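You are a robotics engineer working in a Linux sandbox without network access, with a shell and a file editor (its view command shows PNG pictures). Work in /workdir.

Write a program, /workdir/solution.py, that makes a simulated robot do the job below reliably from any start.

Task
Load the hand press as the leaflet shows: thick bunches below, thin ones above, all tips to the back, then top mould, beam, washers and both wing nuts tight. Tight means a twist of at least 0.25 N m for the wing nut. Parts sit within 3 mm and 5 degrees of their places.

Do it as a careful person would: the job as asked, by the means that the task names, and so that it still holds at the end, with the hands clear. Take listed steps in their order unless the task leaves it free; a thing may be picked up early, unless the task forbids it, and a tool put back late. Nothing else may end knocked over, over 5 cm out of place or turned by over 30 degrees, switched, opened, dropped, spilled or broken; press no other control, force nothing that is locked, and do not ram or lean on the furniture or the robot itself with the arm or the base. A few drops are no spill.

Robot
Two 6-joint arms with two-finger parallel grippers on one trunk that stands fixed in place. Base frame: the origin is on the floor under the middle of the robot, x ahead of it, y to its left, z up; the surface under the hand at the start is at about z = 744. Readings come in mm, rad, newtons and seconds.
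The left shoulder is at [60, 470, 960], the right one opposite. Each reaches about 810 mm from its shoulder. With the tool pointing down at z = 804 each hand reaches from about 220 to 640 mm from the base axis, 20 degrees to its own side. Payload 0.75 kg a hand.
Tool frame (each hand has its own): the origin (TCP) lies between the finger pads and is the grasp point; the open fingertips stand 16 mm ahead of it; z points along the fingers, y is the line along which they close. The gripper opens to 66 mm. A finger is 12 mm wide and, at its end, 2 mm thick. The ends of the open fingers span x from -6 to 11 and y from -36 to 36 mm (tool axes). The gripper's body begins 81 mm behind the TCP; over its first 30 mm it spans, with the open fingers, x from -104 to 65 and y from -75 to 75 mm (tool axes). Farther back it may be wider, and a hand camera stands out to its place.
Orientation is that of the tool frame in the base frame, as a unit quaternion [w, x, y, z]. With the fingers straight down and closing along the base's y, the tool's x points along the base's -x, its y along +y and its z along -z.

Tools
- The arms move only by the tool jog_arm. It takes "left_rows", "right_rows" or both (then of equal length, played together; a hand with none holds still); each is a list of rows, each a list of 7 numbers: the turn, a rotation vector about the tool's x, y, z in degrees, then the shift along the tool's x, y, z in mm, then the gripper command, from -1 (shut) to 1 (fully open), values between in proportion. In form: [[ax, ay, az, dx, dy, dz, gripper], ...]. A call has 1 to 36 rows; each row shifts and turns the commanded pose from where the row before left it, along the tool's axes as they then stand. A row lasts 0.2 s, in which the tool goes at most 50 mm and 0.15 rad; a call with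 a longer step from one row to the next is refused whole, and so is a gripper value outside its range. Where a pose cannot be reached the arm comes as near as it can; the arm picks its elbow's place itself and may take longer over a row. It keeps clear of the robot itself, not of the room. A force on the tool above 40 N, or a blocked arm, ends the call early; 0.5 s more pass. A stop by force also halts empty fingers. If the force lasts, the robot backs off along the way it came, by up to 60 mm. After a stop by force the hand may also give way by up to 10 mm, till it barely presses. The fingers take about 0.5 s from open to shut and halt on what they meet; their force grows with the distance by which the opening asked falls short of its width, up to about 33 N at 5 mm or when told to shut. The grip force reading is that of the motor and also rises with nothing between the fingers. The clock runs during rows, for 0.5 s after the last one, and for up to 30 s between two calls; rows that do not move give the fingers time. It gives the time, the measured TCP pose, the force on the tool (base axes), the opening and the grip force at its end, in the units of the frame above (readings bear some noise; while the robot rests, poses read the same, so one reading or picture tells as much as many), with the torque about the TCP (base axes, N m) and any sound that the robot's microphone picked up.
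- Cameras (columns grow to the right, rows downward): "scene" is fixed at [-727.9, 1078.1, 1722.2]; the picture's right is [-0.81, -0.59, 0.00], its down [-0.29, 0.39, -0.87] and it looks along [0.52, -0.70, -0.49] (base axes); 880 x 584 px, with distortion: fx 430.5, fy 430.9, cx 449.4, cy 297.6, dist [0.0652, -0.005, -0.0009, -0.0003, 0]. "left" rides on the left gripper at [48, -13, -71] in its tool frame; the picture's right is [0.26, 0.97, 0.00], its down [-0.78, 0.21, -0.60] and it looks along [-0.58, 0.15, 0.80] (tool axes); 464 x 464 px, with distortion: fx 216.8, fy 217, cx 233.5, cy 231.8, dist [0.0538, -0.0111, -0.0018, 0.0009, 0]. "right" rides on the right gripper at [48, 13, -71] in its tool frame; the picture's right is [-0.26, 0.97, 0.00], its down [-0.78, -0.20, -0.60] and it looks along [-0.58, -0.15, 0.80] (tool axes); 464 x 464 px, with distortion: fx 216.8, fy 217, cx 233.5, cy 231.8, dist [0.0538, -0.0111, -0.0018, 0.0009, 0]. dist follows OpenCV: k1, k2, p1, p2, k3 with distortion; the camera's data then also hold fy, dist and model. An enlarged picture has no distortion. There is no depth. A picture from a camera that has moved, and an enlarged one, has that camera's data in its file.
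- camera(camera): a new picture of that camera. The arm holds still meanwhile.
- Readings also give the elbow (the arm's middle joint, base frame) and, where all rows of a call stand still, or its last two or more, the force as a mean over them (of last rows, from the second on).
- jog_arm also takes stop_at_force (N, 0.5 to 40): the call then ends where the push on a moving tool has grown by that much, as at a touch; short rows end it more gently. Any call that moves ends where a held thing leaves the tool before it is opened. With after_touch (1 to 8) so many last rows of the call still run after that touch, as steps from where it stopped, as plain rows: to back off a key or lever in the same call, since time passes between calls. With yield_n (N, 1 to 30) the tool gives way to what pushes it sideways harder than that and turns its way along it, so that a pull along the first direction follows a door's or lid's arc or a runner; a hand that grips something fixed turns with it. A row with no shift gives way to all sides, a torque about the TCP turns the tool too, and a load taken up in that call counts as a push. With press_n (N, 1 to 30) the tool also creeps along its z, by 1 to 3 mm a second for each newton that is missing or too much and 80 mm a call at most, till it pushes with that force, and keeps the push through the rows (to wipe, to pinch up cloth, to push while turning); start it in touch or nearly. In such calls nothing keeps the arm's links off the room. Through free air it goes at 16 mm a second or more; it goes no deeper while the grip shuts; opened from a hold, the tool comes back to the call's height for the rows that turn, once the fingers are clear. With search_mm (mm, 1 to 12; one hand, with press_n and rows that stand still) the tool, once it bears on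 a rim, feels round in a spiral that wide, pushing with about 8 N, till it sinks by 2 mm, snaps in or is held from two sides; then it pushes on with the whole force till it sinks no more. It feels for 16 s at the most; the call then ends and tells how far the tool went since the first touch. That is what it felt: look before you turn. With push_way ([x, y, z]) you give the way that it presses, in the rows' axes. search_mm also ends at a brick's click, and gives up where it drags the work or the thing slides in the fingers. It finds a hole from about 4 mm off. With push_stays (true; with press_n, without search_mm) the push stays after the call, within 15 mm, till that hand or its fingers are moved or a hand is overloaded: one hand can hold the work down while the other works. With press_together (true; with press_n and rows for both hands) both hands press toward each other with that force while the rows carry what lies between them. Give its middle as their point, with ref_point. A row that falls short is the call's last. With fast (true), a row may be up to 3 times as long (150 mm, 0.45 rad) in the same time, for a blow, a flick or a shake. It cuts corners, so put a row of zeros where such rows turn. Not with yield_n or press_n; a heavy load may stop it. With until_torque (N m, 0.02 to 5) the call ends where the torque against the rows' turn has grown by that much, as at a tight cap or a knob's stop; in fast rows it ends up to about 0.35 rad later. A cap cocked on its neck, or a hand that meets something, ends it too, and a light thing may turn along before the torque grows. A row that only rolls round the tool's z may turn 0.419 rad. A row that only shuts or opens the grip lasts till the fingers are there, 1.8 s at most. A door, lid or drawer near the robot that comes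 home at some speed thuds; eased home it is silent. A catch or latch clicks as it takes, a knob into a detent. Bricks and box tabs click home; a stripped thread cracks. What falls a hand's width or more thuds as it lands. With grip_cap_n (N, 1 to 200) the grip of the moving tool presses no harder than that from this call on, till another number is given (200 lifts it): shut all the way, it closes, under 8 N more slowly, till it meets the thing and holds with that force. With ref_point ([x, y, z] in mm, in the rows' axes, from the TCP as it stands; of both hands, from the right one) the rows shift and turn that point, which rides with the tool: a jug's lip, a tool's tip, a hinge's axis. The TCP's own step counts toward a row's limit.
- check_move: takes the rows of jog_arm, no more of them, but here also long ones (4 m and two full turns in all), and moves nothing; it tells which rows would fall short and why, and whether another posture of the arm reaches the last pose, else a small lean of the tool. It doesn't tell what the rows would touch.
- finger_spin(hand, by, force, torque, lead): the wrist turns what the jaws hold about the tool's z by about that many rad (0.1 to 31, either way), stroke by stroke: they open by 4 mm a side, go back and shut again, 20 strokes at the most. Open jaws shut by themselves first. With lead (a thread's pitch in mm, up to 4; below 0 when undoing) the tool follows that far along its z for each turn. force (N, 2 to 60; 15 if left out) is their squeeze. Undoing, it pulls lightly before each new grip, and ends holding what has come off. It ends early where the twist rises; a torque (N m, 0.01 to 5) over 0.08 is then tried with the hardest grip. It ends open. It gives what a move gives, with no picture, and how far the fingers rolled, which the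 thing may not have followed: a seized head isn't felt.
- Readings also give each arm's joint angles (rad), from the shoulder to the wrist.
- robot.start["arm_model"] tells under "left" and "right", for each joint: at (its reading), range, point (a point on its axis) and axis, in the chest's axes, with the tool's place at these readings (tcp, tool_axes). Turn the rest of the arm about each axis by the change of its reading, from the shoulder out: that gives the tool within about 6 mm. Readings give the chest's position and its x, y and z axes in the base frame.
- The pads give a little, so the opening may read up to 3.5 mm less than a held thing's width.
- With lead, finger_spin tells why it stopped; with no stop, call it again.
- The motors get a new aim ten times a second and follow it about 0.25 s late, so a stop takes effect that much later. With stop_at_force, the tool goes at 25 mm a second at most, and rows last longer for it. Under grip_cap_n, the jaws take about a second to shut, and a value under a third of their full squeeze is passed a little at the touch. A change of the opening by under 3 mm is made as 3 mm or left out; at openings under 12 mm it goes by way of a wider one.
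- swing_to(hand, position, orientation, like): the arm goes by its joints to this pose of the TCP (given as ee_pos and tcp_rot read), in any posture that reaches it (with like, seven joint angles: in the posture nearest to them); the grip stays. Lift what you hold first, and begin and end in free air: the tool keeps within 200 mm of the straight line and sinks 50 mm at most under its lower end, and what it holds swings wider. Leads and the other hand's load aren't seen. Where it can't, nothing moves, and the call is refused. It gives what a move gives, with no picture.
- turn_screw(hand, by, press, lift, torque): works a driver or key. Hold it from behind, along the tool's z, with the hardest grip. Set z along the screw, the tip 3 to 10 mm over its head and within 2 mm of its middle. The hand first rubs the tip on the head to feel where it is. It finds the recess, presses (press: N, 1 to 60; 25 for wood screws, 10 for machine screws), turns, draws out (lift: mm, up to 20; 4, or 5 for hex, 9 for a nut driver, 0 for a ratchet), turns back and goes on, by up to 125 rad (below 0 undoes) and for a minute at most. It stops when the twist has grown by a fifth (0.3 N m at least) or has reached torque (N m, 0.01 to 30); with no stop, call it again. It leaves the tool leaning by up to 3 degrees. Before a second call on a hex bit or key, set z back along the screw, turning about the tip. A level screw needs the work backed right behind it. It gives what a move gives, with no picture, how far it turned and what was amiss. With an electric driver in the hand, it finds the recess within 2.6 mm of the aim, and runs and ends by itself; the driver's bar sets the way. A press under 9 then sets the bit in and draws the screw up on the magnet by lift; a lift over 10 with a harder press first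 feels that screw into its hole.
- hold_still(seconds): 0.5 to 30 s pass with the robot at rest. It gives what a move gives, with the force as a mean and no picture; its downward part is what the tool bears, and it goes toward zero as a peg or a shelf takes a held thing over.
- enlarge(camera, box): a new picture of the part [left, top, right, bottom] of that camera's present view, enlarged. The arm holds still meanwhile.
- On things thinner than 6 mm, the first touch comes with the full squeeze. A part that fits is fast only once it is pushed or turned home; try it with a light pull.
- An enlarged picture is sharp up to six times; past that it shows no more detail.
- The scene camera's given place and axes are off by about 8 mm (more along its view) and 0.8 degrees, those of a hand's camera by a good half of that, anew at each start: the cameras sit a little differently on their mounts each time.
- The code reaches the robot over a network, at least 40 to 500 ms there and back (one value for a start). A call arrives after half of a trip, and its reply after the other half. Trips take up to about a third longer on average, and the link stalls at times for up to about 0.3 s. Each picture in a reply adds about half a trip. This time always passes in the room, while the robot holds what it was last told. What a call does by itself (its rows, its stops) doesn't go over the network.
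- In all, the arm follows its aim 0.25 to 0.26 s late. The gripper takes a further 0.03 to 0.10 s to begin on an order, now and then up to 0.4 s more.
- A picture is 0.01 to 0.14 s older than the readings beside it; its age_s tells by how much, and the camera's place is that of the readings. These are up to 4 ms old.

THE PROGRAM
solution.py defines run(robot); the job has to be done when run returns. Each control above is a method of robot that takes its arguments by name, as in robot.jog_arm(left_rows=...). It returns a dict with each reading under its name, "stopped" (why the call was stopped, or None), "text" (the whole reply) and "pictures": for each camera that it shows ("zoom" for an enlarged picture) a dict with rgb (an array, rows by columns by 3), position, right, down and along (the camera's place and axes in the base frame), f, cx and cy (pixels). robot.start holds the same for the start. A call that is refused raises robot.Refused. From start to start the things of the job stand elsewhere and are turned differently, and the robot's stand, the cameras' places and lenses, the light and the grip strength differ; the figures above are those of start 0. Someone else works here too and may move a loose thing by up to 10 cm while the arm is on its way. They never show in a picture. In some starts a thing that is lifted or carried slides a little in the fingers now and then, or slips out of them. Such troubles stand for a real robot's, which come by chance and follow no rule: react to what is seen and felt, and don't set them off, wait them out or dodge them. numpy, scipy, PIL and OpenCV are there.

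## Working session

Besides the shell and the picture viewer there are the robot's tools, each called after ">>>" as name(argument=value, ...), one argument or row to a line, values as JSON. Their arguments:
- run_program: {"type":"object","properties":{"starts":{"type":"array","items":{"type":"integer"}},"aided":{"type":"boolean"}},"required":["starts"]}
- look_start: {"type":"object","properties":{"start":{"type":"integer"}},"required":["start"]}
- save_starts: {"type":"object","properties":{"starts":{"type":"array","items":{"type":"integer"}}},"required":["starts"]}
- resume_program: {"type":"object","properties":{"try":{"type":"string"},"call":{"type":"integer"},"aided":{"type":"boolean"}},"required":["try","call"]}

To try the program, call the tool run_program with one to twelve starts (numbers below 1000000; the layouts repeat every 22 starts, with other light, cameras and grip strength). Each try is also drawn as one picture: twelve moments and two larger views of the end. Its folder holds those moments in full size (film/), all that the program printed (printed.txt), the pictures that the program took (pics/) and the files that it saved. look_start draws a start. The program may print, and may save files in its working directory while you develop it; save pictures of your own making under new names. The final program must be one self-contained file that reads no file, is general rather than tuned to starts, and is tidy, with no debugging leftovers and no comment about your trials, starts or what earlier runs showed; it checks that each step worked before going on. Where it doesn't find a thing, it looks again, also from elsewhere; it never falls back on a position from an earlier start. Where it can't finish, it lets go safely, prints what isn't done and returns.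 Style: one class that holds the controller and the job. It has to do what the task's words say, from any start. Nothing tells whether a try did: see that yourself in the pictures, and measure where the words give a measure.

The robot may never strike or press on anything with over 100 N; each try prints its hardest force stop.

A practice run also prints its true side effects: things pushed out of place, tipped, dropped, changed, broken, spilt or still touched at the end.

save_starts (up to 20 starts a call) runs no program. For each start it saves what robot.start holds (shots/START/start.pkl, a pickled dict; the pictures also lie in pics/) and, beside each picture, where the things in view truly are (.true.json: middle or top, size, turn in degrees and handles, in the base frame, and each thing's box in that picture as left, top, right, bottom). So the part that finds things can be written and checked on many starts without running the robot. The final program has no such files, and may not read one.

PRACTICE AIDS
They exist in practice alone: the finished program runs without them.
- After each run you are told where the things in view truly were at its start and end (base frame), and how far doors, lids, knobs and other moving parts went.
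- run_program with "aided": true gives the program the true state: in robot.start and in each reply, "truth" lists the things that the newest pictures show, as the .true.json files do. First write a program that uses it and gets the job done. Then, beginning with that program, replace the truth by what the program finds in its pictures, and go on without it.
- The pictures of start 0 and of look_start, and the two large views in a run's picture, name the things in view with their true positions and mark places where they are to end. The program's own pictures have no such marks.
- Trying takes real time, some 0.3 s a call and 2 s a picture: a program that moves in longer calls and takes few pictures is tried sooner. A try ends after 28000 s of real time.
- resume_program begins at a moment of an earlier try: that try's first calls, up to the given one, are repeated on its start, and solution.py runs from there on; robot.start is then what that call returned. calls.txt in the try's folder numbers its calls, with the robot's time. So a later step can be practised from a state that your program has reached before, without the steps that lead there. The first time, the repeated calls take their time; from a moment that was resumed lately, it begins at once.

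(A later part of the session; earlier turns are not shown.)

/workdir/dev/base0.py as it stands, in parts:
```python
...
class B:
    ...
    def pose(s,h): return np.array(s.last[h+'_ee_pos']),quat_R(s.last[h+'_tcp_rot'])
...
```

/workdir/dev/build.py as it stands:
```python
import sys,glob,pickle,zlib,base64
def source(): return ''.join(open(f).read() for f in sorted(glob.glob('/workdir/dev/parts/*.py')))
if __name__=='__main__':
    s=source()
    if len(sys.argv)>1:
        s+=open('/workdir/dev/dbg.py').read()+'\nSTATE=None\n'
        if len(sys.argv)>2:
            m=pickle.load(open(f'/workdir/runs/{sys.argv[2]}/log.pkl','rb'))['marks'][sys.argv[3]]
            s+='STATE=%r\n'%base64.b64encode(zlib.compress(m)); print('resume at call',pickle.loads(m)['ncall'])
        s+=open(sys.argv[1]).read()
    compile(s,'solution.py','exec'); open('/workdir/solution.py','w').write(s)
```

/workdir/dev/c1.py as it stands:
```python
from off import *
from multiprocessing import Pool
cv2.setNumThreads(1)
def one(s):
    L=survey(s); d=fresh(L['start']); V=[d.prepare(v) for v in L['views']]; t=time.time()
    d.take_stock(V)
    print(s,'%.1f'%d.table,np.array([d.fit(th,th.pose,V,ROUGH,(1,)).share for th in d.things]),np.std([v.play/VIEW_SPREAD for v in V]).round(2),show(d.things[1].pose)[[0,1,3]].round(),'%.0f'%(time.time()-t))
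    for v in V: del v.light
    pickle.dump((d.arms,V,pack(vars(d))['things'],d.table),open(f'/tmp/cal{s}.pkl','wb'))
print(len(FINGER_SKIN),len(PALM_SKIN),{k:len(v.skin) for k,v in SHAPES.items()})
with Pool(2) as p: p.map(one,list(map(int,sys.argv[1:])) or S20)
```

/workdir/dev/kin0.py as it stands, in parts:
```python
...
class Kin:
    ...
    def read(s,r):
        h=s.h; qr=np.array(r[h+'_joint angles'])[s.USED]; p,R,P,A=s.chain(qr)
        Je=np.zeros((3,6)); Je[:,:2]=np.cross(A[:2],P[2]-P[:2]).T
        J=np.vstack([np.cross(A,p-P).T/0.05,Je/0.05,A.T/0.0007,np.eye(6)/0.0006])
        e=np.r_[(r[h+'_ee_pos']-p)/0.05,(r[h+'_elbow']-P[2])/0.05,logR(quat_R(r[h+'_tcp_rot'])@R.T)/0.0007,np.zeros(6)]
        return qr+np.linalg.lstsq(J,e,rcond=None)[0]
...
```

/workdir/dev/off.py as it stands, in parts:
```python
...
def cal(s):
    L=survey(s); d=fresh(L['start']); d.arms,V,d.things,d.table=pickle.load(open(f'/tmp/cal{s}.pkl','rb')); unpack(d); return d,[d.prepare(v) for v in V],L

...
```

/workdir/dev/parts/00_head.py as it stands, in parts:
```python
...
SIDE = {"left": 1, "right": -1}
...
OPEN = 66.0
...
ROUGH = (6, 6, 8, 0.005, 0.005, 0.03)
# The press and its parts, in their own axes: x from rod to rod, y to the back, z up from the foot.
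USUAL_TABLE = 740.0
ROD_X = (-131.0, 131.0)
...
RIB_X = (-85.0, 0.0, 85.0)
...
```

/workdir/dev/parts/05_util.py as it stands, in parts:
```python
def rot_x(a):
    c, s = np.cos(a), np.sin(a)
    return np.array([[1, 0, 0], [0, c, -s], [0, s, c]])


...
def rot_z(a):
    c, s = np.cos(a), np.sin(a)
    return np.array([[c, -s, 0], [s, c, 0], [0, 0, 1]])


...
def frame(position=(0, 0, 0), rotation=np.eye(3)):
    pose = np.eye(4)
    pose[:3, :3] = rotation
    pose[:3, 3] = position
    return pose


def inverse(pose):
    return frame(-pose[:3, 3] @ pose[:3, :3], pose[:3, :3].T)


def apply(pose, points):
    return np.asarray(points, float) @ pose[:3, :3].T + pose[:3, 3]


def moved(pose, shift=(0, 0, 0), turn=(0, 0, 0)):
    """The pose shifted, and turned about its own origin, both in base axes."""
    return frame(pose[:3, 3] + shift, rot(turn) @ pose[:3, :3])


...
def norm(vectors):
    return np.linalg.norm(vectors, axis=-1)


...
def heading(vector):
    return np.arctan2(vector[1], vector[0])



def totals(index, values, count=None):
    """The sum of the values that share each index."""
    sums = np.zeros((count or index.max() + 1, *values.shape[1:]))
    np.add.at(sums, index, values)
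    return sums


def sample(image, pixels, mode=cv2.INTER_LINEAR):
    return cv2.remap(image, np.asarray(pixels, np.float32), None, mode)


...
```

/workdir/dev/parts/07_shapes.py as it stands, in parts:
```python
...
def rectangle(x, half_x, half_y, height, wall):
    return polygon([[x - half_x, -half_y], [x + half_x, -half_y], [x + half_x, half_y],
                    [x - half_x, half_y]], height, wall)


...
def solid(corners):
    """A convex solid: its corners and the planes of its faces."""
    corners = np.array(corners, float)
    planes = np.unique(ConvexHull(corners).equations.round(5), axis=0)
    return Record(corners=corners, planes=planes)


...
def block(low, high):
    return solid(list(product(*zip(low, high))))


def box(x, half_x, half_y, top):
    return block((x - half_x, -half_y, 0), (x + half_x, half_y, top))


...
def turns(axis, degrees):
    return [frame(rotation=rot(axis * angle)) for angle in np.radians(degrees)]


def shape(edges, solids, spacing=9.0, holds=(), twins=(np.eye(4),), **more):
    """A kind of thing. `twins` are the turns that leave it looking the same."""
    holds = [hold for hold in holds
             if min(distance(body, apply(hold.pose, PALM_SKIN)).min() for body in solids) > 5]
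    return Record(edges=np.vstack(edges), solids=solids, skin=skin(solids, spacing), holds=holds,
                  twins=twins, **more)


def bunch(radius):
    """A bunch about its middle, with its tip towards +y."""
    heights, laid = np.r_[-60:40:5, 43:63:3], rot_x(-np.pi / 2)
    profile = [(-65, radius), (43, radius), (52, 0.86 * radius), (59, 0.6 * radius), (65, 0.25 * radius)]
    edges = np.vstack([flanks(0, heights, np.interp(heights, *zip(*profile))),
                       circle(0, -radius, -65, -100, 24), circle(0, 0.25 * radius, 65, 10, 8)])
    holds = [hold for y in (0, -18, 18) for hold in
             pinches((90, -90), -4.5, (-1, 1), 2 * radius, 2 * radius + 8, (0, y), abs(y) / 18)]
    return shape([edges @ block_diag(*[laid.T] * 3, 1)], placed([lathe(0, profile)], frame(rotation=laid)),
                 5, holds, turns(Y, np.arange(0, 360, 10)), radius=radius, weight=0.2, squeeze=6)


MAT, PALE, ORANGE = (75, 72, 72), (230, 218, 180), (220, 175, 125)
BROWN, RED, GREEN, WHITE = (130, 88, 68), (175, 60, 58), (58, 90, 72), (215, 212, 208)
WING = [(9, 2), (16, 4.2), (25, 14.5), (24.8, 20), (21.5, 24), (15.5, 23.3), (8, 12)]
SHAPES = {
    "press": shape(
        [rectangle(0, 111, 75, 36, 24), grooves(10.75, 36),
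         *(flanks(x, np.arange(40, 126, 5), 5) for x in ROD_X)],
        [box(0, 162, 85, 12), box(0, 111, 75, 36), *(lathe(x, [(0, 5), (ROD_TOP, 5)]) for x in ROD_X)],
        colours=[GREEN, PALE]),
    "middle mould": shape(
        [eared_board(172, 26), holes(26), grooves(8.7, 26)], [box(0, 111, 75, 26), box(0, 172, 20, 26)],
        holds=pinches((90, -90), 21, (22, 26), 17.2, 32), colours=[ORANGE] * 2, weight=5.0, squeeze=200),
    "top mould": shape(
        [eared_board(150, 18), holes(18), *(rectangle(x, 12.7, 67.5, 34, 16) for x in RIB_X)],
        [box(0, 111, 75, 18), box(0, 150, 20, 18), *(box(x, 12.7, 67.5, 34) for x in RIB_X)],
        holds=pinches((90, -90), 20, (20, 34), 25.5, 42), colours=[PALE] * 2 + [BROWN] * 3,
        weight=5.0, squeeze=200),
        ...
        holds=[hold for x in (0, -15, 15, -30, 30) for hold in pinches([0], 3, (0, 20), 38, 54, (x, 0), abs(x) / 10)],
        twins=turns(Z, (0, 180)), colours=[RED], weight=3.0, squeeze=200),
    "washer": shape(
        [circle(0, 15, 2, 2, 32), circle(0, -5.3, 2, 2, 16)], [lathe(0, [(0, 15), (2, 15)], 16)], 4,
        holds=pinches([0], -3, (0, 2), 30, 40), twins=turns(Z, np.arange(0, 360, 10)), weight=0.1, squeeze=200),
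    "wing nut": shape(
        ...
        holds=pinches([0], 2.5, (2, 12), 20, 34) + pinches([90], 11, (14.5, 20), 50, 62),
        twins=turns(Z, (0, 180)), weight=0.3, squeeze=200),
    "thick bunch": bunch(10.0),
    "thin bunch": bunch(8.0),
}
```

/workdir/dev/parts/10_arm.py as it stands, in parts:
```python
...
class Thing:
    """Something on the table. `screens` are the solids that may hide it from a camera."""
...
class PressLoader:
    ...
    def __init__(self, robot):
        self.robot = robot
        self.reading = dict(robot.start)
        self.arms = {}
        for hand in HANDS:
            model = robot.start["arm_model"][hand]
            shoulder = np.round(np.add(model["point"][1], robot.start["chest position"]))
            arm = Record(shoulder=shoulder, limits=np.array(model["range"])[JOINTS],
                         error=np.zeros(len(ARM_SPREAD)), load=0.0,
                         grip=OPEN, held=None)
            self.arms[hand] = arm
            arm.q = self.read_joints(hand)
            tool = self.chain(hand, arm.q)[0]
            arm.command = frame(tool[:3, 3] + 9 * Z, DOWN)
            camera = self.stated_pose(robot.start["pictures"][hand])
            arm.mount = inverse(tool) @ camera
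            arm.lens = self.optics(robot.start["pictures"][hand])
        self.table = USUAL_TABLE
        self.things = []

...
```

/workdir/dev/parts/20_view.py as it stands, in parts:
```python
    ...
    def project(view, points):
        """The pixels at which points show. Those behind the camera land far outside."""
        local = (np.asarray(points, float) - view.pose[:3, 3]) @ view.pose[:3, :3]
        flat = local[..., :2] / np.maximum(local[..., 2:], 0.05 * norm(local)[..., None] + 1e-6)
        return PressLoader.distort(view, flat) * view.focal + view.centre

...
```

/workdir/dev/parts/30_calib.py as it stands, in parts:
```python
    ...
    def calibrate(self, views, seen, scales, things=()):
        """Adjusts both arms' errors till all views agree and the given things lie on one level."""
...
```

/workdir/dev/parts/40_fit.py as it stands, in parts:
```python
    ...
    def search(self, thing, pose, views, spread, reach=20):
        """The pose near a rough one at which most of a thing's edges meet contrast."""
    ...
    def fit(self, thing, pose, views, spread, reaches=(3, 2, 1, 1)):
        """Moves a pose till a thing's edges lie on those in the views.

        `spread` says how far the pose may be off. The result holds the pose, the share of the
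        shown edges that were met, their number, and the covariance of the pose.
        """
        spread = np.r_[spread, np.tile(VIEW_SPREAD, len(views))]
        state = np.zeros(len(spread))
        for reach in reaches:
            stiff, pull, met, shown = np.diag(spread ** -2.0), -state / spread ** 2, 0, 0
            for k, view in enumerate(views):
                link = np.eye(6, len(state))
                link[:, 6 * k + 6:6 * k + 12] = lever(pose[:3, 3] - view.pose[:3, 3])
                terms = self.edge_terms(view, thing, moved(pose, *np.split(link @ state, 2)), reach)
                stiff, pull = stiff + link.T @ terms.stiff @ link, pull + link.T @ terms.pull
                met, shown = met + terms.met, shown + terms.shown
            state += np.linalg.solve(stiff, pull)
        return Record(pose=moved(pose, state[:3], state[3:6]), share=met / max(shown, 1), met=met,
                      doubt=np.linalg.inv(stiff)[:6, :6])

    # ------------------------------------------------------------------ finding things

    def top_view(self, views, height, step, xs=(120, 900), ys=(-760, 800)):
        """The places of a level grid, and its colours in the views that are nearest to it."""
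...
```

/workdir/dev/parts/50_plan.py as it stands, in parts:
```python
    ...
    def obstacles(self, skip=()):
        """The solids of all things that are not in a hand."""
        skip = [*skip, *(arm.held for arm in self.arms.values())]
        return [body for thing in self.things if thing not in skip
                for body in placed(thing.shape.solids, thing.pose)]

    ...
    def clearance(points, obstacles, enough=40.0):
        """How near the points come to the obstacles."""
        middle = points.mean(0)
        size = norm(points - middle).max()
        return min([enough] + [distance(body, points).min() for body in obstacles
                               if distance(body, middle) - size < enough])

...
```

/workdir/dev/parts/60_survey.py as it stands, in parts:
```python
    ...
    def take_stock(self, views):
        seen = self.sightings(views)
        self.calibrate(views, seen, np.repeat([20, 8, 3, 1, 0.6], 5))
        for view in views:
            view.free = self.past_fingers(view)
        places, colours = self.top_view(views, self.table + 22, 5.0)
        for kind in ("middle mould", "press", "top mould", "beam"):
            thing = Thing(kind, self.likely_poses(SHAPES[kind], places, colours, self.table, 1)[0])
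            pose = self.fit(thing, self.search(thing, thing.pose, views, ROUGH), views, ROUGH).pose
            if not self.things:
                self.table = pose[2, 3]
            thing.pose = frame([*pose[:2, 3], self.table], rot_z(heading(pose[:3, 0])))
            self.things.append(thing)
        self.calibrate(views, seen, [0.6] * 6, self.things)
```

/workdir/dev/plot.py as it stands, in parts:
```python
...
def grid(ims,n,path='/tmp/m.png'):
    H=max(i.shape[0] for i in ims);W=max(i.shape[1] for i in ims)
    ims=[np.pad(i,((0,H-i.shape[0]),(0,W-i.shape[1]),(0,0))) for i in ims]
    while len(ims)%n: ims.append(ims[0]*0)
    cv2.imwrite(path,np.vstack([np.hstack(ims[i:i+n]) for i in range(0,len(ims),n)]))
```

View /tmp/m.png

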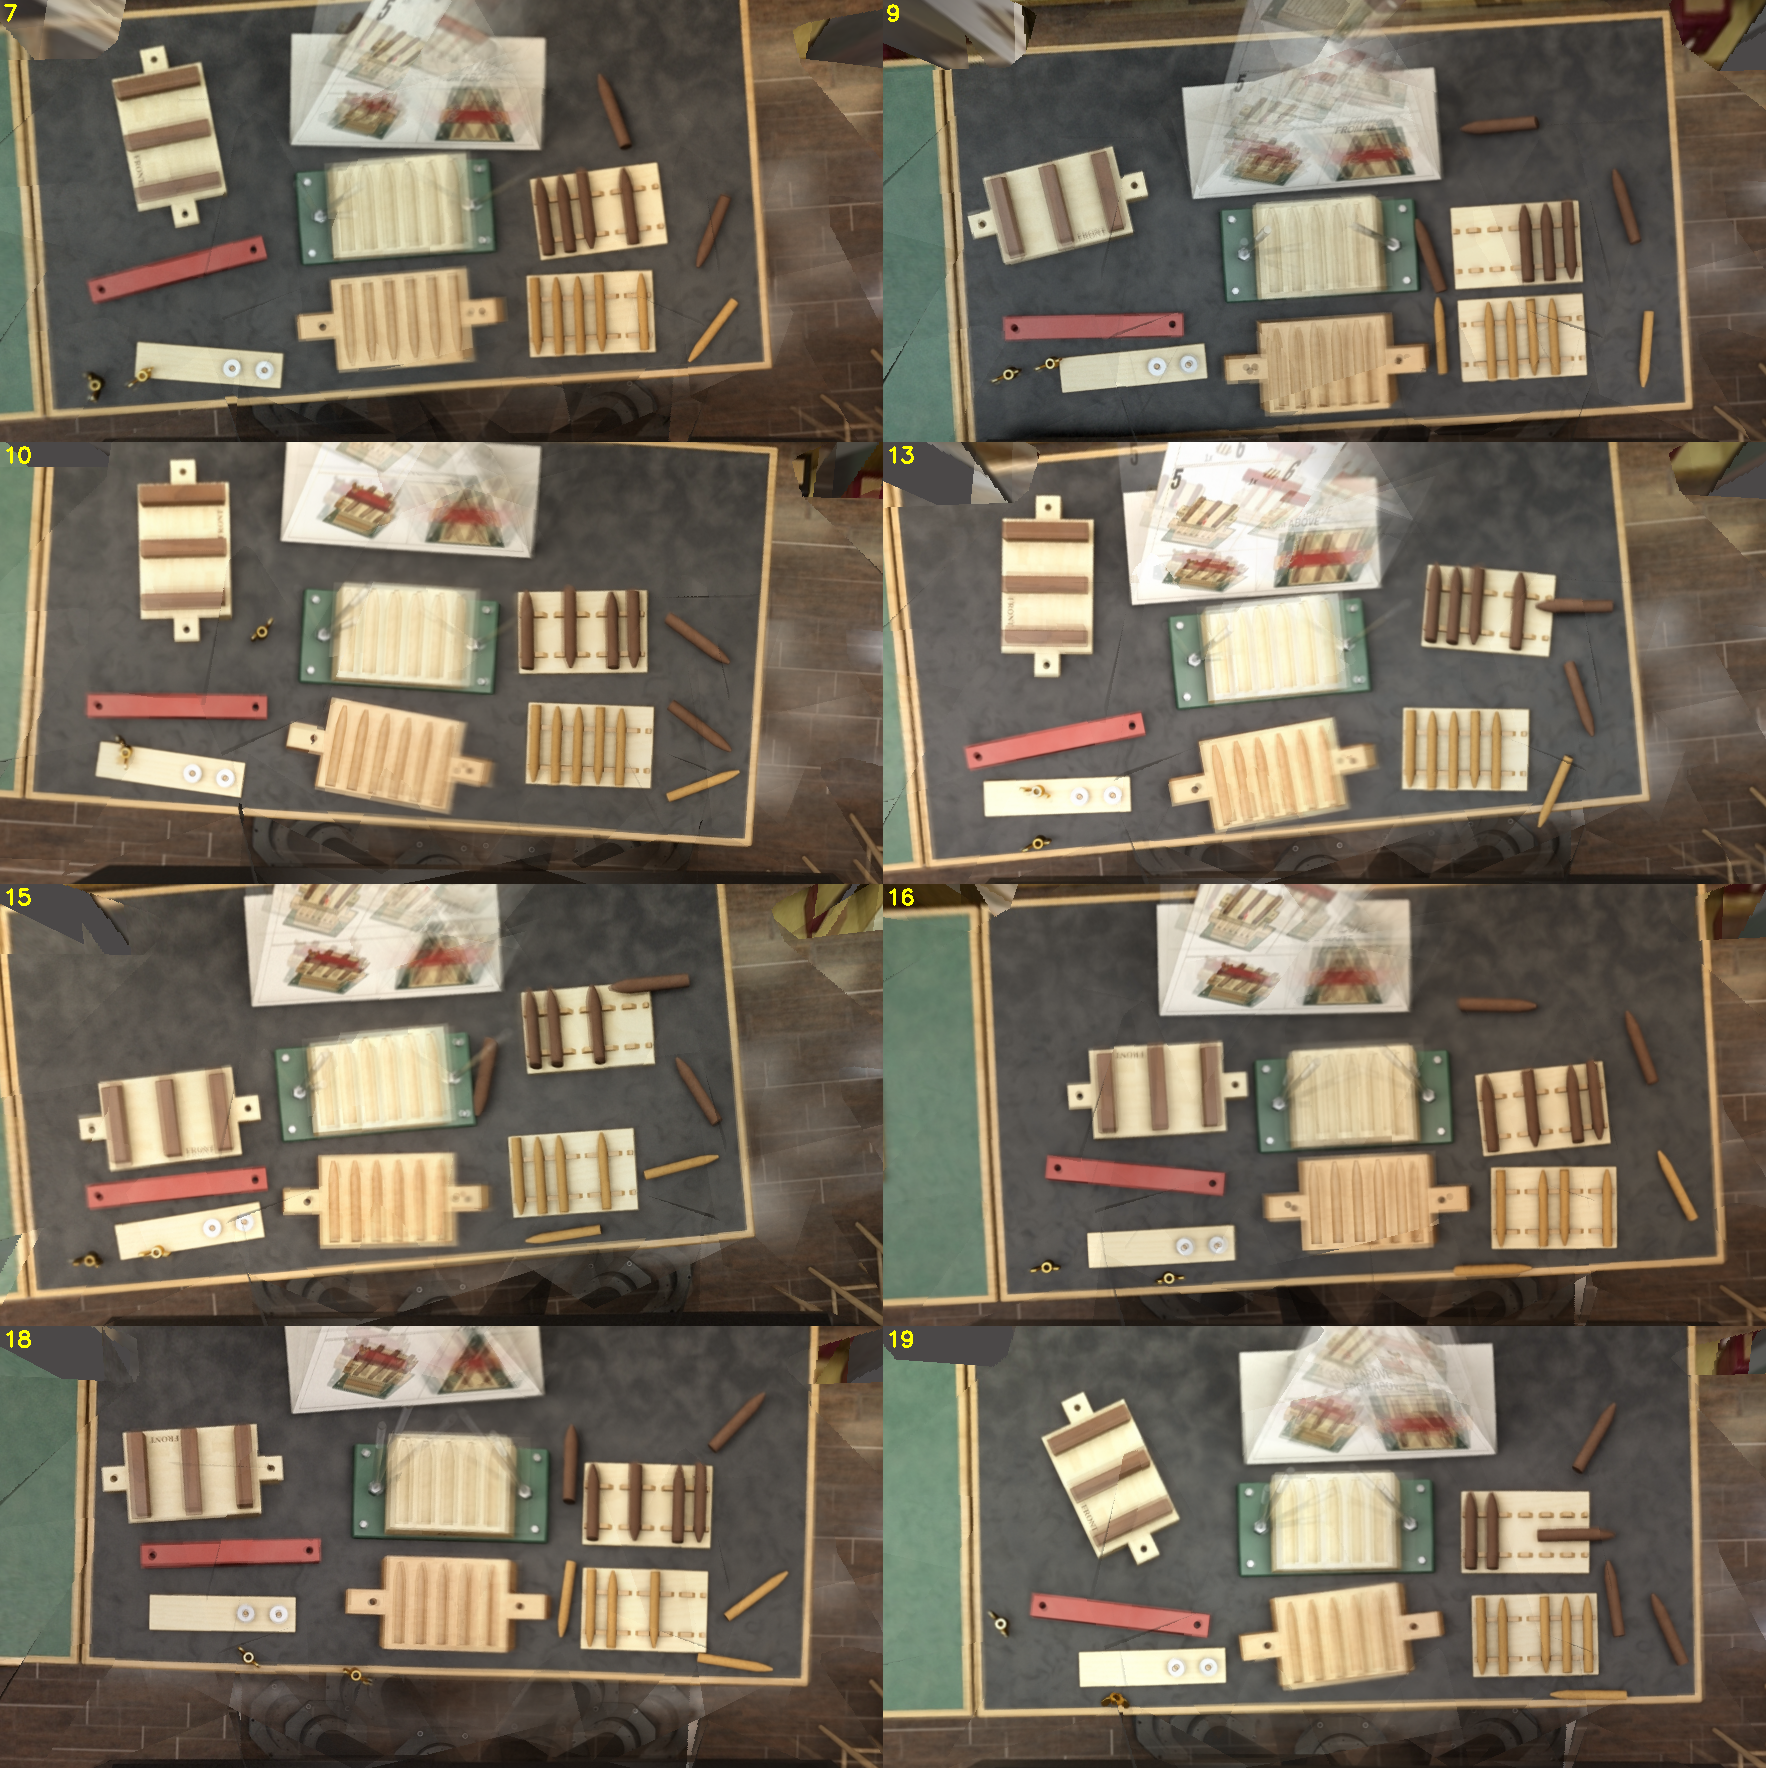

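```bash
cd /workdir/dev; cat >> off.py <<'E'
def truth(d,L):
    """true things, shifted into our frame by the big parts"""
    T=L['start']['truth']; names={'middle mould':'middle mould','top mould':'top mould','beam':'press beam'}
    A=np.array([[t for t in T if t['name']==names[th.kind]][0]['centre'][:2] for th in d.things if th.kind in names]); B=np.array([th.pose[:2,3] for th in d.things if th.kind in names])
    return [dict(t,centre=np.array(t['centre'])+np.r_[(B-A).mean(0),0]) for t in T]
E
cat > c9.py <<'E'
from off import *
for s in range(0,20):
    d,V,L=cal(s); P,C=d.top_view(V,d.table+14,2.); T=truth(d,L)
    at=lambda p: C[int((p[1]+760)/2+.5),int((p[0]-120)/2+.5)]
    f=lambda c: np.array([np.log(c[0]/c[1]),np.log(c[1]/c[2]),np.log(c[1]/100)])
    o=[]
    mat=np.median(C[200:600,80:280].reshape(-1,3)[C[200:600,80:280].reshape(-1,3).sum(1)<330],0)
    pale=np.median([at(apply(d.things[1].pose,[x,y,0])) for x in range(-100,100,7) for y in range(-60,60,9)],0)
    for k in ('thick bunch','thin bunch'):
        c=np.array([f(np.median([at(t['centre']+rot_z(np.radians(t['yaw']))@[u,0,0]) for u in range(-40,40,4)],0)) for t in T if t['name']==k]); o+=[c.mean(0),c.std(0)]
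    print(s,f(mat),f(pale),*o)
E
python3 c9.py
```

```text
0 [ 0.01  0.06 -0.28] [0.09 0.23 0.71] [ 0.31  0.25 -0.45] [0.02 0.01 0.15] [0.23 0.48 0.28] [0.01 0.04 0.2 ]
1 [-0.03  0.04 -0.18] [0.05 0.19 0.73] [ 0.17  0.19 -0.05] [0.01 0.01 0.05] [0.12 0.44 0.51] [0.01 0.01 0.03]
2 [ 0.    0.04 -0.33] [0.07 0.2  0.7 ] [ 0.31  0.27 -0.38] [0.01 0.01 0.04] [0.25 0.53 0.29] [0.01 0.01 0.05]
3 [ 0.09  0.1  -0.25] [0.1  0.24 0.75] [ 0.37  0.33 -0.26] [0.01 0.01 0.07] [0.3  0.59 0.28] [0.02 0.02 0.06]
4 [ 0.05  0.05 -0.3 ] [0.09 0.21 0.68] [ 0.32  0.27 -0.26] [0.01 0.01 0.04] [0.25 0.52 0.34] [0.01 0.01 0.03]
5 [ 0.18  0.15 -0.19] [0.13 0.27 0.78] [ 0.33  0.34 -0.23] [0.01 0.01 0.05] [0.26 0.58 0.33] [0.02 0.01 0.04]
6 [ 0.07  0.13 -0.18] [0.08 0.24 0.71] [ 0.33  0.33 -0.05] [0.01 0.01 0.04] [0.25 0.57 0.5 ] [0.01 0.02 0.04]
7 [ 0.04  0.09 -0.3 ] [0.04 0.21 0.71] [ 0.38  0.36 -0.28] [0.01 0.01 0.07] [0.31 0.62 0.32] [0.01 0.02 0.08]
8 [ 0.12  0.13 -0.24] [0.09 0.27 0.79] [ 0.4   0.36 -0.11] [0.01 0.01 0.04] [0.32 0.61 0.52] [0.01 0.01 0.02]
9 [ 0.    0.05 -0.31] [0.04 0.18 0.66] [ 0.33  0.29 -0.29] [0.01 0.01 0.03] [0.26 0.53 0.39] [0.01 0.01 0.03]
10 [ 0.07  0.1  -0.17] [0.06 0.2  0.81] [ 0.35  0.34 -0.21] [0.01 0.01 0.06] [0.27 0.57 0.34] [0.01 0.02 0.04]
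11 [ 0.05  0.08 -0.31] [0.09 0.21 0.71] [ 0.37  0.32 -0.36] [0.01 0.01 0.07] [0.28 0.58 0.33] [0.   0.01 0.02]
12 [ 0.01  0.05 -0.31] [0.07 0.21 0.67] [ 0.25  0.23 -0.22] [0.01 0.   0.03] [0.19 0.49 0.38] [0.01 0.   0.02]
13 [ 0.03  0.05 -0.06] [0.03 0.15 0.89] [ 0.3   0.27 -0.15] [0.01 0.01 0.06] [0.23 0.51 0.46] [0.01 0.01 0.02]
14 [ 0.03  0.03 -0.21] [0.08 0.2  0.74] [ 0.31  0.26 -0.18] [0.02 0.01 0.09] [0.26 0.51 0.43] [0.   0.01 0.02]
15 [ 0.05  0.09 -0.17] [0.07 0.21 0.84] [ 0.32  0.31 -0.26] [0.02 0.01 0.12] [0.23 0.55 0.36] [0.01 0.02 0.06]
16 [ 0.07  0.1  -0.31] [0.09 0.24 0.7 ] [ 0.39  0.36 -0.26] [0.01 0.01 0.04] [0.32 0.61 0.34] [0.01 0.01 0.02]
17 [ 0.05  0.05 -0.32] [0.08 0.22 0.74] [ 0.33  0.25 -0.46] [0.03 0.03 0.12] [0.26 0.47 0.29] [0.03 0.1  0.03]
18 [ 0.07  0.08 -0.27] [0.1  0.22 0.72] [ 0.34  0.31 -0.16] [0.01 0.01 0.05] [0.27 0.55 0.47] [0.   0.01 0.03]
19 [ 0.04  0.07 -0.17] [0.05 0.18 0.8 ] [ 0.34  0.29 -0.2 ] [0.   0.   0.03] [0.26 0.53 0.36] [0.   0.01 0.04]
```

```bash
cd /workdir/dev; cat > c10.py <<'E'
from off import *
d,V,L=cal(19); ims=[]
for z,xs,ys in ((8,(460,640),(-420,-160)),(16,(460,640),(-420,-160)),(8,(270,450),(180,490))):
    P,C=d.top_view(V,d.table+z,.5,xs,ys); im=np.ascontiguousarray(C.astype(np.uint8).transpose(1,0,2)[::-1,::-1,::-1]); ims.append(im)
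c=np.array([550,-300,d.table+10])
for i in (7,9,11,13,19,21):
    v=V[i]; u=d.project(v,c)
    if 60<u[0]<400 and 60<u[1]<400: ims.append(cv2.resize(cv2.getRectSubPix(v.rgb[...,::-1].copy(),(200,120),tuple(u)),None,fx=3,fy=3,interpolation=cv2.INTER_CUBIC))
grid(ims[:6],3)
E
python3 c10.py
```

```text
(no output)
```

View /tmp/m.png

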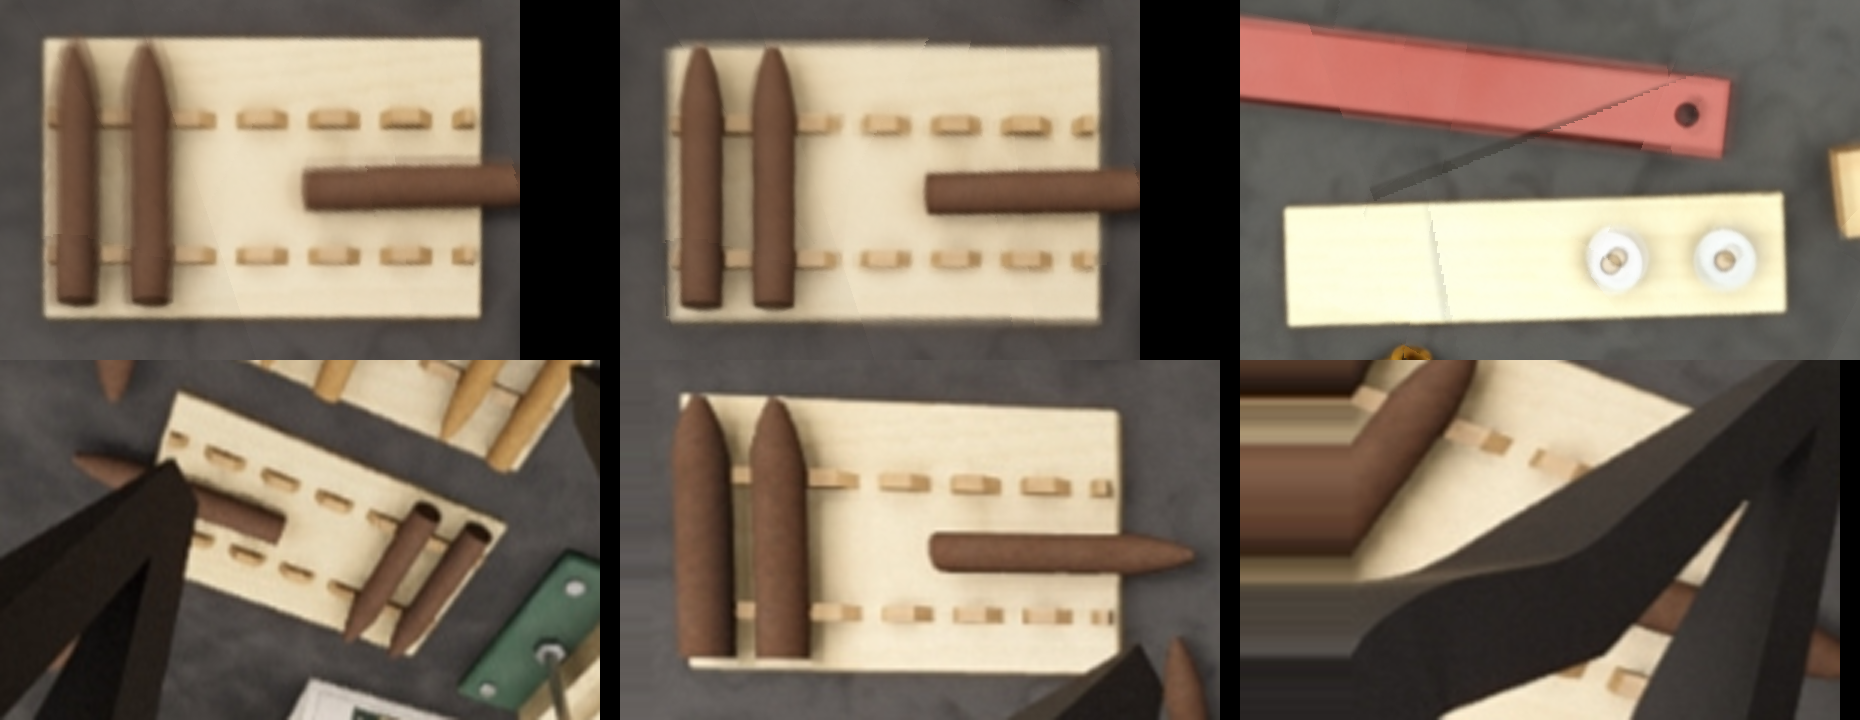

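```bash
cd /workdir/dev; python3 - <<'E'
p='parts/07_shapes.py'; s=open(p).read()
s=s.replace('''SHAPES = {
''','''SHAPES = {
    "leaflet": shape(
        [rectangle(0, 218, 155, 0, 1) @ block_diag(*[rot_x(-np.pi / 3)] * 3, 1) + np.r_[0, 17.5, 134, [0] * 7]],
        [solid([[x, y, z] for x in (-218, 218) for y, z in ((-60, 0), (95, 270), (160, 0))])], 40,
        patches=[(0, 218, 60, WHITE)]),
    "rack": shape([rectangle(0, 109, 70, 8, 8)],
                  [box(0, 109, 70, 8), *(block((-106, y - 4, 0), (106, y + 4, 15)) for y in (-34, 34))], 20,
                  patches=[(0, 109, 70, PALE)]),
    "board": shape([rectangle(0, 125, 30, 8, 8)], [box(0, 125, 30, 8)], 20, patches=[(0, 125, 30, PALE)]),
''')
s=s.replace("colours=[GREEN, PALE]","patches=[(0, 162, 85, GREEN), (0, 111, 75, PALE)]").replace("colours=[ORANGE] * 2","patches=[(0, 172, 20, ORANGE), (0, 111, 75, ORANGE)]")
s=s.replace("colours=[PALE] * 2 + [BROWN] * 3","patches=[(0, 150, 20, PALE), (0, 111, 75, PALE), *((x, 12.7, 67.5, BROWN) for x in RIB_X)]").replace("colours=[RED]","patches=[(0, 150, 19, RED)]")
s=s.replace("def bunch(radius):","def bunch(radius, colour):").replace("radius=radius, weight=0.2, squeeze=6)","radius=radius, weight=0.2, squeeze=6, colour=colour, spot=(radius, 63),\n                 rests=[moved(turn, radius * Z) for turn in turns(Z, (0, 180))], loose=(4, 4, 7, 0.07, 0.07, 0.06))")
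s=s.replace("bunch(10.0)","bunch(10.0, (104, 75, 58))").replace("bunch(8.0)","bunch(8.0, (180, 142, 87))")
s=s.replace("weight=0.1, squeeze=200)","weight=0.1, squeeze=200,\n        colour=(205, 205, 210), spot=(15, 15), rests=[np.eye(4)], loose=(4, 4, 9, 0.03, 0.03, 0.001))")
s=s.replace("weight=0.3, squeeze=200)","""weight=0.3, squeeze=200, colour=(140, 102, 40), spot=(12, 12),
        rests=turns(Z, range(0, 180, 20)) + [turn @ frame((0, 8, 10.5), rot_x(1.93)) for turn in turns(Z, range(0, 360, 30))],
        loose=(4, 4, 4, 0.2, 0.2, 0.15))""")
s=s.replace("MAT, PALE, ORANGE = (75, 72, 72)","MAT, PALE, ORANGE = (75, 73, 71)")
open(p,'w').write(s)

p='parts/40_fit.py'; s=open(p).read()
s=s[:s.index("    # ------------------------------------------------------------------ finding things")].rstrip()+"\n"
s=s.replace("met=met,\n","met=met,\n                      merit=met - 2 * (shown - met),")
open(p,'w').write(s)
p='parts/10_arm.py'; s=open(p).read()
s=s.replace("grip=OPEN, held=None)","grip=OPEN, held=None, balance=np.ones(3))")
open(p,'w').write(s)
E
cat > parts/45_find.py <<'E'

    # ------------------------------------------------------------------ finding things

    def top_view(self, views, height, step, xs=(120, 900), ys=(-760, 800)):
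        """The places of a level grid, and its colours in the views that are nearest to it."""
        places = np.stack(np.broadcast_arrays(np.arange(*xs, step), np.arange(*ys, step)[:, None],
                                              height), -1)
        colours, weights = 1e-6 * np.array(MAT), 1e-6
        for view in views:
            pixels = self.project(view, places)
            weight = (sample(view.free, pixels, cv2.INTER_NEAREST)
                      * (300 / norm(places - view.pose[:3, 3])) ** 10)[..., None]
            colours = colours + weight * sample(view.rgb, pixels) * self.arms[view.hand].balance
            weights = weights + weight
        return places, (colours / weights).astype(np.float32)

    def balance_colours(self, views):
        """Sets each camera's colour gains so that the mat looks the same in both."""
        for hand, side in SIDE.items():
            colours = self.top_view([view for view in views if view.hand == hand], self.table, 8,
                                    (330, 720), sorted((side * 100, side * 560)))[1].reshape(-1, 3)
            dull = (np.ptp(colours, axis=1) < 0.4 * colours[:, 1]) & (colours[:, 1] < 130)
            self.arms[hand].balance = MAT / np.median(colours[dull], 0)

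    @staticmethod
    def match_patches(shape, places, colours, foot):
        """The pose at which a flat thing's coloured patches best match a top view."""
        step = places[0, 1, 0] - places[0, 0, 0]
        reach = int((np.hypot(*shape.patches[0][1:3]) + 20) / step)
        grid = np.stack(np.meshgrid(*[step * np.arange(-reach, reach + 1)] * 2), -1)
        grey = colours.mean(2, keepdims=True)
        padded = cv2.copyMakeBorder(colours - 0.6 * grey, *[reach] * 4, cv2.BORDER_REPLICATE)
        padded += np.random.default_rng(0).normal(0, 4, padded.shape).astype(np.float32)
        found = []
        for yaw in np.radians(np.arange(-180, 0, 4)):
            local = grid @ rot_z(yaw)[:2, :2]
            model, mask = np.full((*grid.shape[:2], 3), MAT, np.float32), np.zeros(grid.shape[:2], bool)
            for x, half_x, half_y, colour in shape.patches:
                outside = (np.abs(local - (x, 0)) - (half_x, half_y)).max(2)
                model += np.clip(0.5 - outside / step, 0, 1)[..., None] * (colour - model)
                mask |= outside < 16
            if shape is SHAPES["leaflet"]:
                mask &= local[..., 1] < 0
            model -= 0.6 * model.mean(2, keepdims=True)
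            scores = cv2.matchTemplate(padded, model, cv2.TM_CCOEFF_NORMED, mask=mask.astype(np.uint8))
            _, score, _, (column, row) = cv2.minMaxLoc(scores)
            found.append((score, frame([*places[row, column, :2], foot], rot_z(yaw))))
        return max(found, key=lambda f: f[0])[1]

    def find_flat(self, thing, views, places, colours):
        """Finds a large flat thing in a top view from which the known ones are painted out."""
        colours = colours.copy()
        for other in self.things:
            if other is not thing and other.kind in FLAT:
                local = apply(inverse(other.pose), places)[..., :2]
                for body in other.shape.solids:
                    low, high = body.corners.min(0)[:2] - 4, body.corners.max(0)[:2] + 4
                    colours[np.all((local > low) & (local < high), 2)] = MAT
        pose = self.match_patches(thing.shape, places, colours, self.table)
        return self.fit(thing, self.search(thing, pose, views, ROUGH), views, ROUGH)

    @staticmethod
    def likeness(colours, colour):
        """How nearly colours have the hue of a given one, whatever their shading."""
        red, green, blue = np.moveaxis(np.log((colours + 8) / np.add(colour, 8)), -1, 0)
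        leeway = 0.05 + 0.2 * np.log(colour[1] / colour[2])
        return np.exp(-((red - green) ** 2 + (green - blue) ** 2 + (0.2 * green) ** 2) / (2 * leeway ** 2))

    def spots(self, shape, places, colours, foot, count):
        """The poses at which a top view best shows a blot of a small thing's size and colour."""
        step, (radius, half) = places[0, 1, 0] - places[0, 0, 0], shape.spot
        reach, likeness = int((half + 10) / step), self.likeness(colours, shape.colour).astype(np.float32)
        grid = np.stack(np.meshgrid(*[step * np.arange(-reach, reach + 1)] * 2), -1)
        yaws, scores = np.radians(np.arange(0, 180, 5 if half > radius else 180)), []
        for yaw in yaws:
            outside = norm(np.maximum(np.abs(grid @ rot_z(yaw)[:2, :2]) - (0, half - radius), 0)) - radius
            inner, ring = outside < -1, (outside > 2) & (outside < 9)
            scores.append(cv2.filter2D(likeness, -1, inner / inner.sum() - ring / ring.sum()))
        best, turn, poses = np.max(scores, 0), yaws[np.argmax(scores, 0)], []
        while len(poses) < count and best.max() > 0.12:
            cell = np.unravel_index(best.argmax(), best.shape)
            poses.append(frame([*places[cell][:2], foot], rot_z(turn[cell])))
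            self.dbg.append(best.max())  #DBG
            best[np.all(np.abs(apply(inverse(poses[-1]), places)[..., :2]) < (radius + 6, half + 10), 2)] = 0
        return poses

    def nearest_views(self, views, place, count=5):
        """The views that show a place largest."""
        showing = [view for view in views
                   if sample(view.free, self.project(view, [[place]]), cv2.INTER_NEAREST).any()]
        return sorted(showing, key=lambda view: norm(view.pose[:3, 3] - place) / view.focal[0])[:count]

    def find_small(self, kind, views, places, colours, foot, count):
        """Fits of a small kind of thing to its likeliest spots, the best first."""
        thing, fits = Thing(kind, None), []
        shape, thing.screens = thing.shape, self.obstacles([t for t in self.things if t.kind not in FLAT])
        for spot in self.spots(shape, places, colours, foot, count):
            near = self.nearest_views(views, spot[:3, 3])
            fit = max((self.fit(thing, self.search(thing, spot @ rest, near, shape.loose, 12), near, shape.loose)
                       for rest in shape.rests), key=lambda fit: fit.merit)
            points = apply(fit.pose, shape.skin)
            fit.room = min(self.clearance(points, thing.screens), points[:, 2].min() - self.table)
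            fit.spot = self.dbg.pop(0)  #DBG
            fits.append(fit)
        return fits
E
python3 - <<'E'
p='/workdir/dev/parts/60_survey.py'; s=open(p).read()
i=s.index("        places, colours = self.top_view")
s=s[:i]+'''        self.balance_colours(views)
        places, colours = self.top_view(views, self.table + 22, 5.0)
        for kind in ("middle mould", "press", "top mould", "beam"):
            thing = Thing(kind, None)
            pose = self.find_flat(thing, views, places, colours).pose
            if not self.things:
                self.table = pose[2, 3]
            thing.pose = level(pose, self.table)
            self.things.append(thing)
        self.calibrate(views, seen, [0.6] * 6, self.things)
        places, colours = self.top_view(views, self.table + 6, 5.0)
        for kind in ("leaflet", "board", "rack", "rack"):
            thing = Thing(kind, None)
            thing.pose = level(self.find_flat(thing, views, places, colours).pose, self.table)
            self.things.append(thing)
'''
open(p,'w').write(s)
p='/workdir/dev/parts/05_util.py'; s=open(p).read()
s=s.replace('''

def totals(''','''
def level(pose, height):
    """The pose set flat at a height."""
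    return frame([*pose[:2, 3], height], rot_z(heading(pose[:3, 0])))


def totals(''')
open(p,'w').write(s)
p='/workdir/dev/parts/00_head.py'; s=open(p).read()
s=s.replace('''USUAL_TABLE =''','''FLAT = ("middle mould", "press", "top mould", "beam", "leaflet", "board", "rack")
USUAL_TABLE =''')
open(p,'w').write(s)
E
cd /workdir/dev; time python3 c1.py
```

```text
185 315 {'leaflet': 278, 'rack': 96, 'board': 56, 'press': 2233, 'middle mould': 1272, 'top mould': 1440, 'beam': 484, 'washer': 60, 'wing nut': 176, 'thick bunch': 363, 'thin bunch': 312}
3 747.1 [0.99 0.93 0.99 1.   0.47 0.97 0.66 0.79] 0.31 [ 568.   -3. -103.] 14
4 736.0 [0.99 0.95 0.98 0.98 0.82 0.98 0.58 0.91] 0.33 [539.  80. -84.] 13
5 733.3 [0.99 0.93 0.94 1.   0.19 0.99 0.81 0.94] 0.29 [591. 107. -99.] 14
6 734.3 [0.92 0.92 0.98 0.98 0.74 1.   0.63 0.89] 0.42 [516. 110. -82.] 15
7 734.4 [0.91 0.94 0.93 0.98 0.29 0.93 0.79 0.91] 0.31 [540. 129. -86.] 15
8 738.0 [0.95 0.92 0.98 1.   0.14 0.99 0.47 0.78] 0.32 [629. -43. -95.] 15
15 750.4 [0.99 0.92 0.99 0.99 0.73 0.96 0.74 0.81] 0.36 [555. 163. -85.] 15
16 734.2 [0.99 0.94 0.98 0.99 0.62 0.99 0.6  0.84] 0.51 [531.  -0. -87.] 15
17 732.1 [0.98 0.92 0.97 0.99 0.86 0.96 0.82 0.92] 0.62 [601. 108. -93.] 14
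0 745.0 [0.98 0.92 0.96 1.   0.32 0.92 0.76 0.79] 0.32 [606. 133. -86.] 14
1 732.2 [0.98 0.93 0.98 1.   0.8  0.98 0.65 0.94] 0.38 [576.  47. -94.] 14
2 731.0 [0.98 0.93 0.96 1.   0.82 0.97 0.84 0.78] 0.31 [588. 105. -92.] 14
9 732.5 [0.99 0.94 0.99 0.98 0.24 0.29 0.57 0.91] 0.33 [475.  58. -87.] 14
10 744.7 [0.99 0.93 0.96 0.99 0.44 1.   0.84 0.62] 0.44 [562. 122. -94.] 14
11 748.5 [0.99 0.93 0.99 1.   0.58 0.97 0.53 0.78] 0.34 [540.  75. -84.] 14
12 734.9 [0.99 0.92 0.99 0.99 0.65 1.   0.78 0.85] 0.37 [637.  60. -98.] 14
13 740.6 [0.99 0.91 0.88 0.99 0.26 1.   0.82 0.84] 0.3 [541. 144. -84.] 14
14 743.8 [0.98 0.93 0.98 1.   0.36 0.97 0.89 0.7 ] 0.31 [555. 185. -96.] 14
18 743.1 [0.98 0.92 0.97 1.   0.32 0.99 0.66 0.88] 0.32 [617.  34. -92.] 14
19 731.4 [0.99 0.92 0.99 0.99 0.72 0.99 0.65 0.91] 0.28 [558.  30. -89.] 14
real	2m37.138s
user	4m45.108s
sys	0m0.477s
```

```bash
cd /workdir/dev; cat > c11.py <<'E'
from off import *
ims=[]
for s in map(int,sys.argv[1:]):
    d,V,L=cal(s); st=3.3; P,C=d.top_view(V,d.table+6,st,(150,900),(-700,800))
    im=np.ascontiguousarray(C.clip(0,255).astype(np.uint8).transpose(1,0,2)[::-1,::-1,::-1]); cv2.putText(im,str(s),(3,20),0,.7,(0,255,255),2)
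    for t in d.things:
        c=apply(t.pose,t.shape.solids[0].corners); u=np.c_[(P[-1,0,1]-c[:,1])/st,(P[0,-1,0]-c[:,0])/st]
        cv2.polylines(im,[cv2.convexHull((u*8).astype(np.int32))],True,(255,0,255),1,cv2.LINE_AA,3)
    ims.append(im)
grid(ims,4)
E
python3 c11.py 0 3 5 7 8 9 10 13 14 18 1 2
```

```text
(no output)
```

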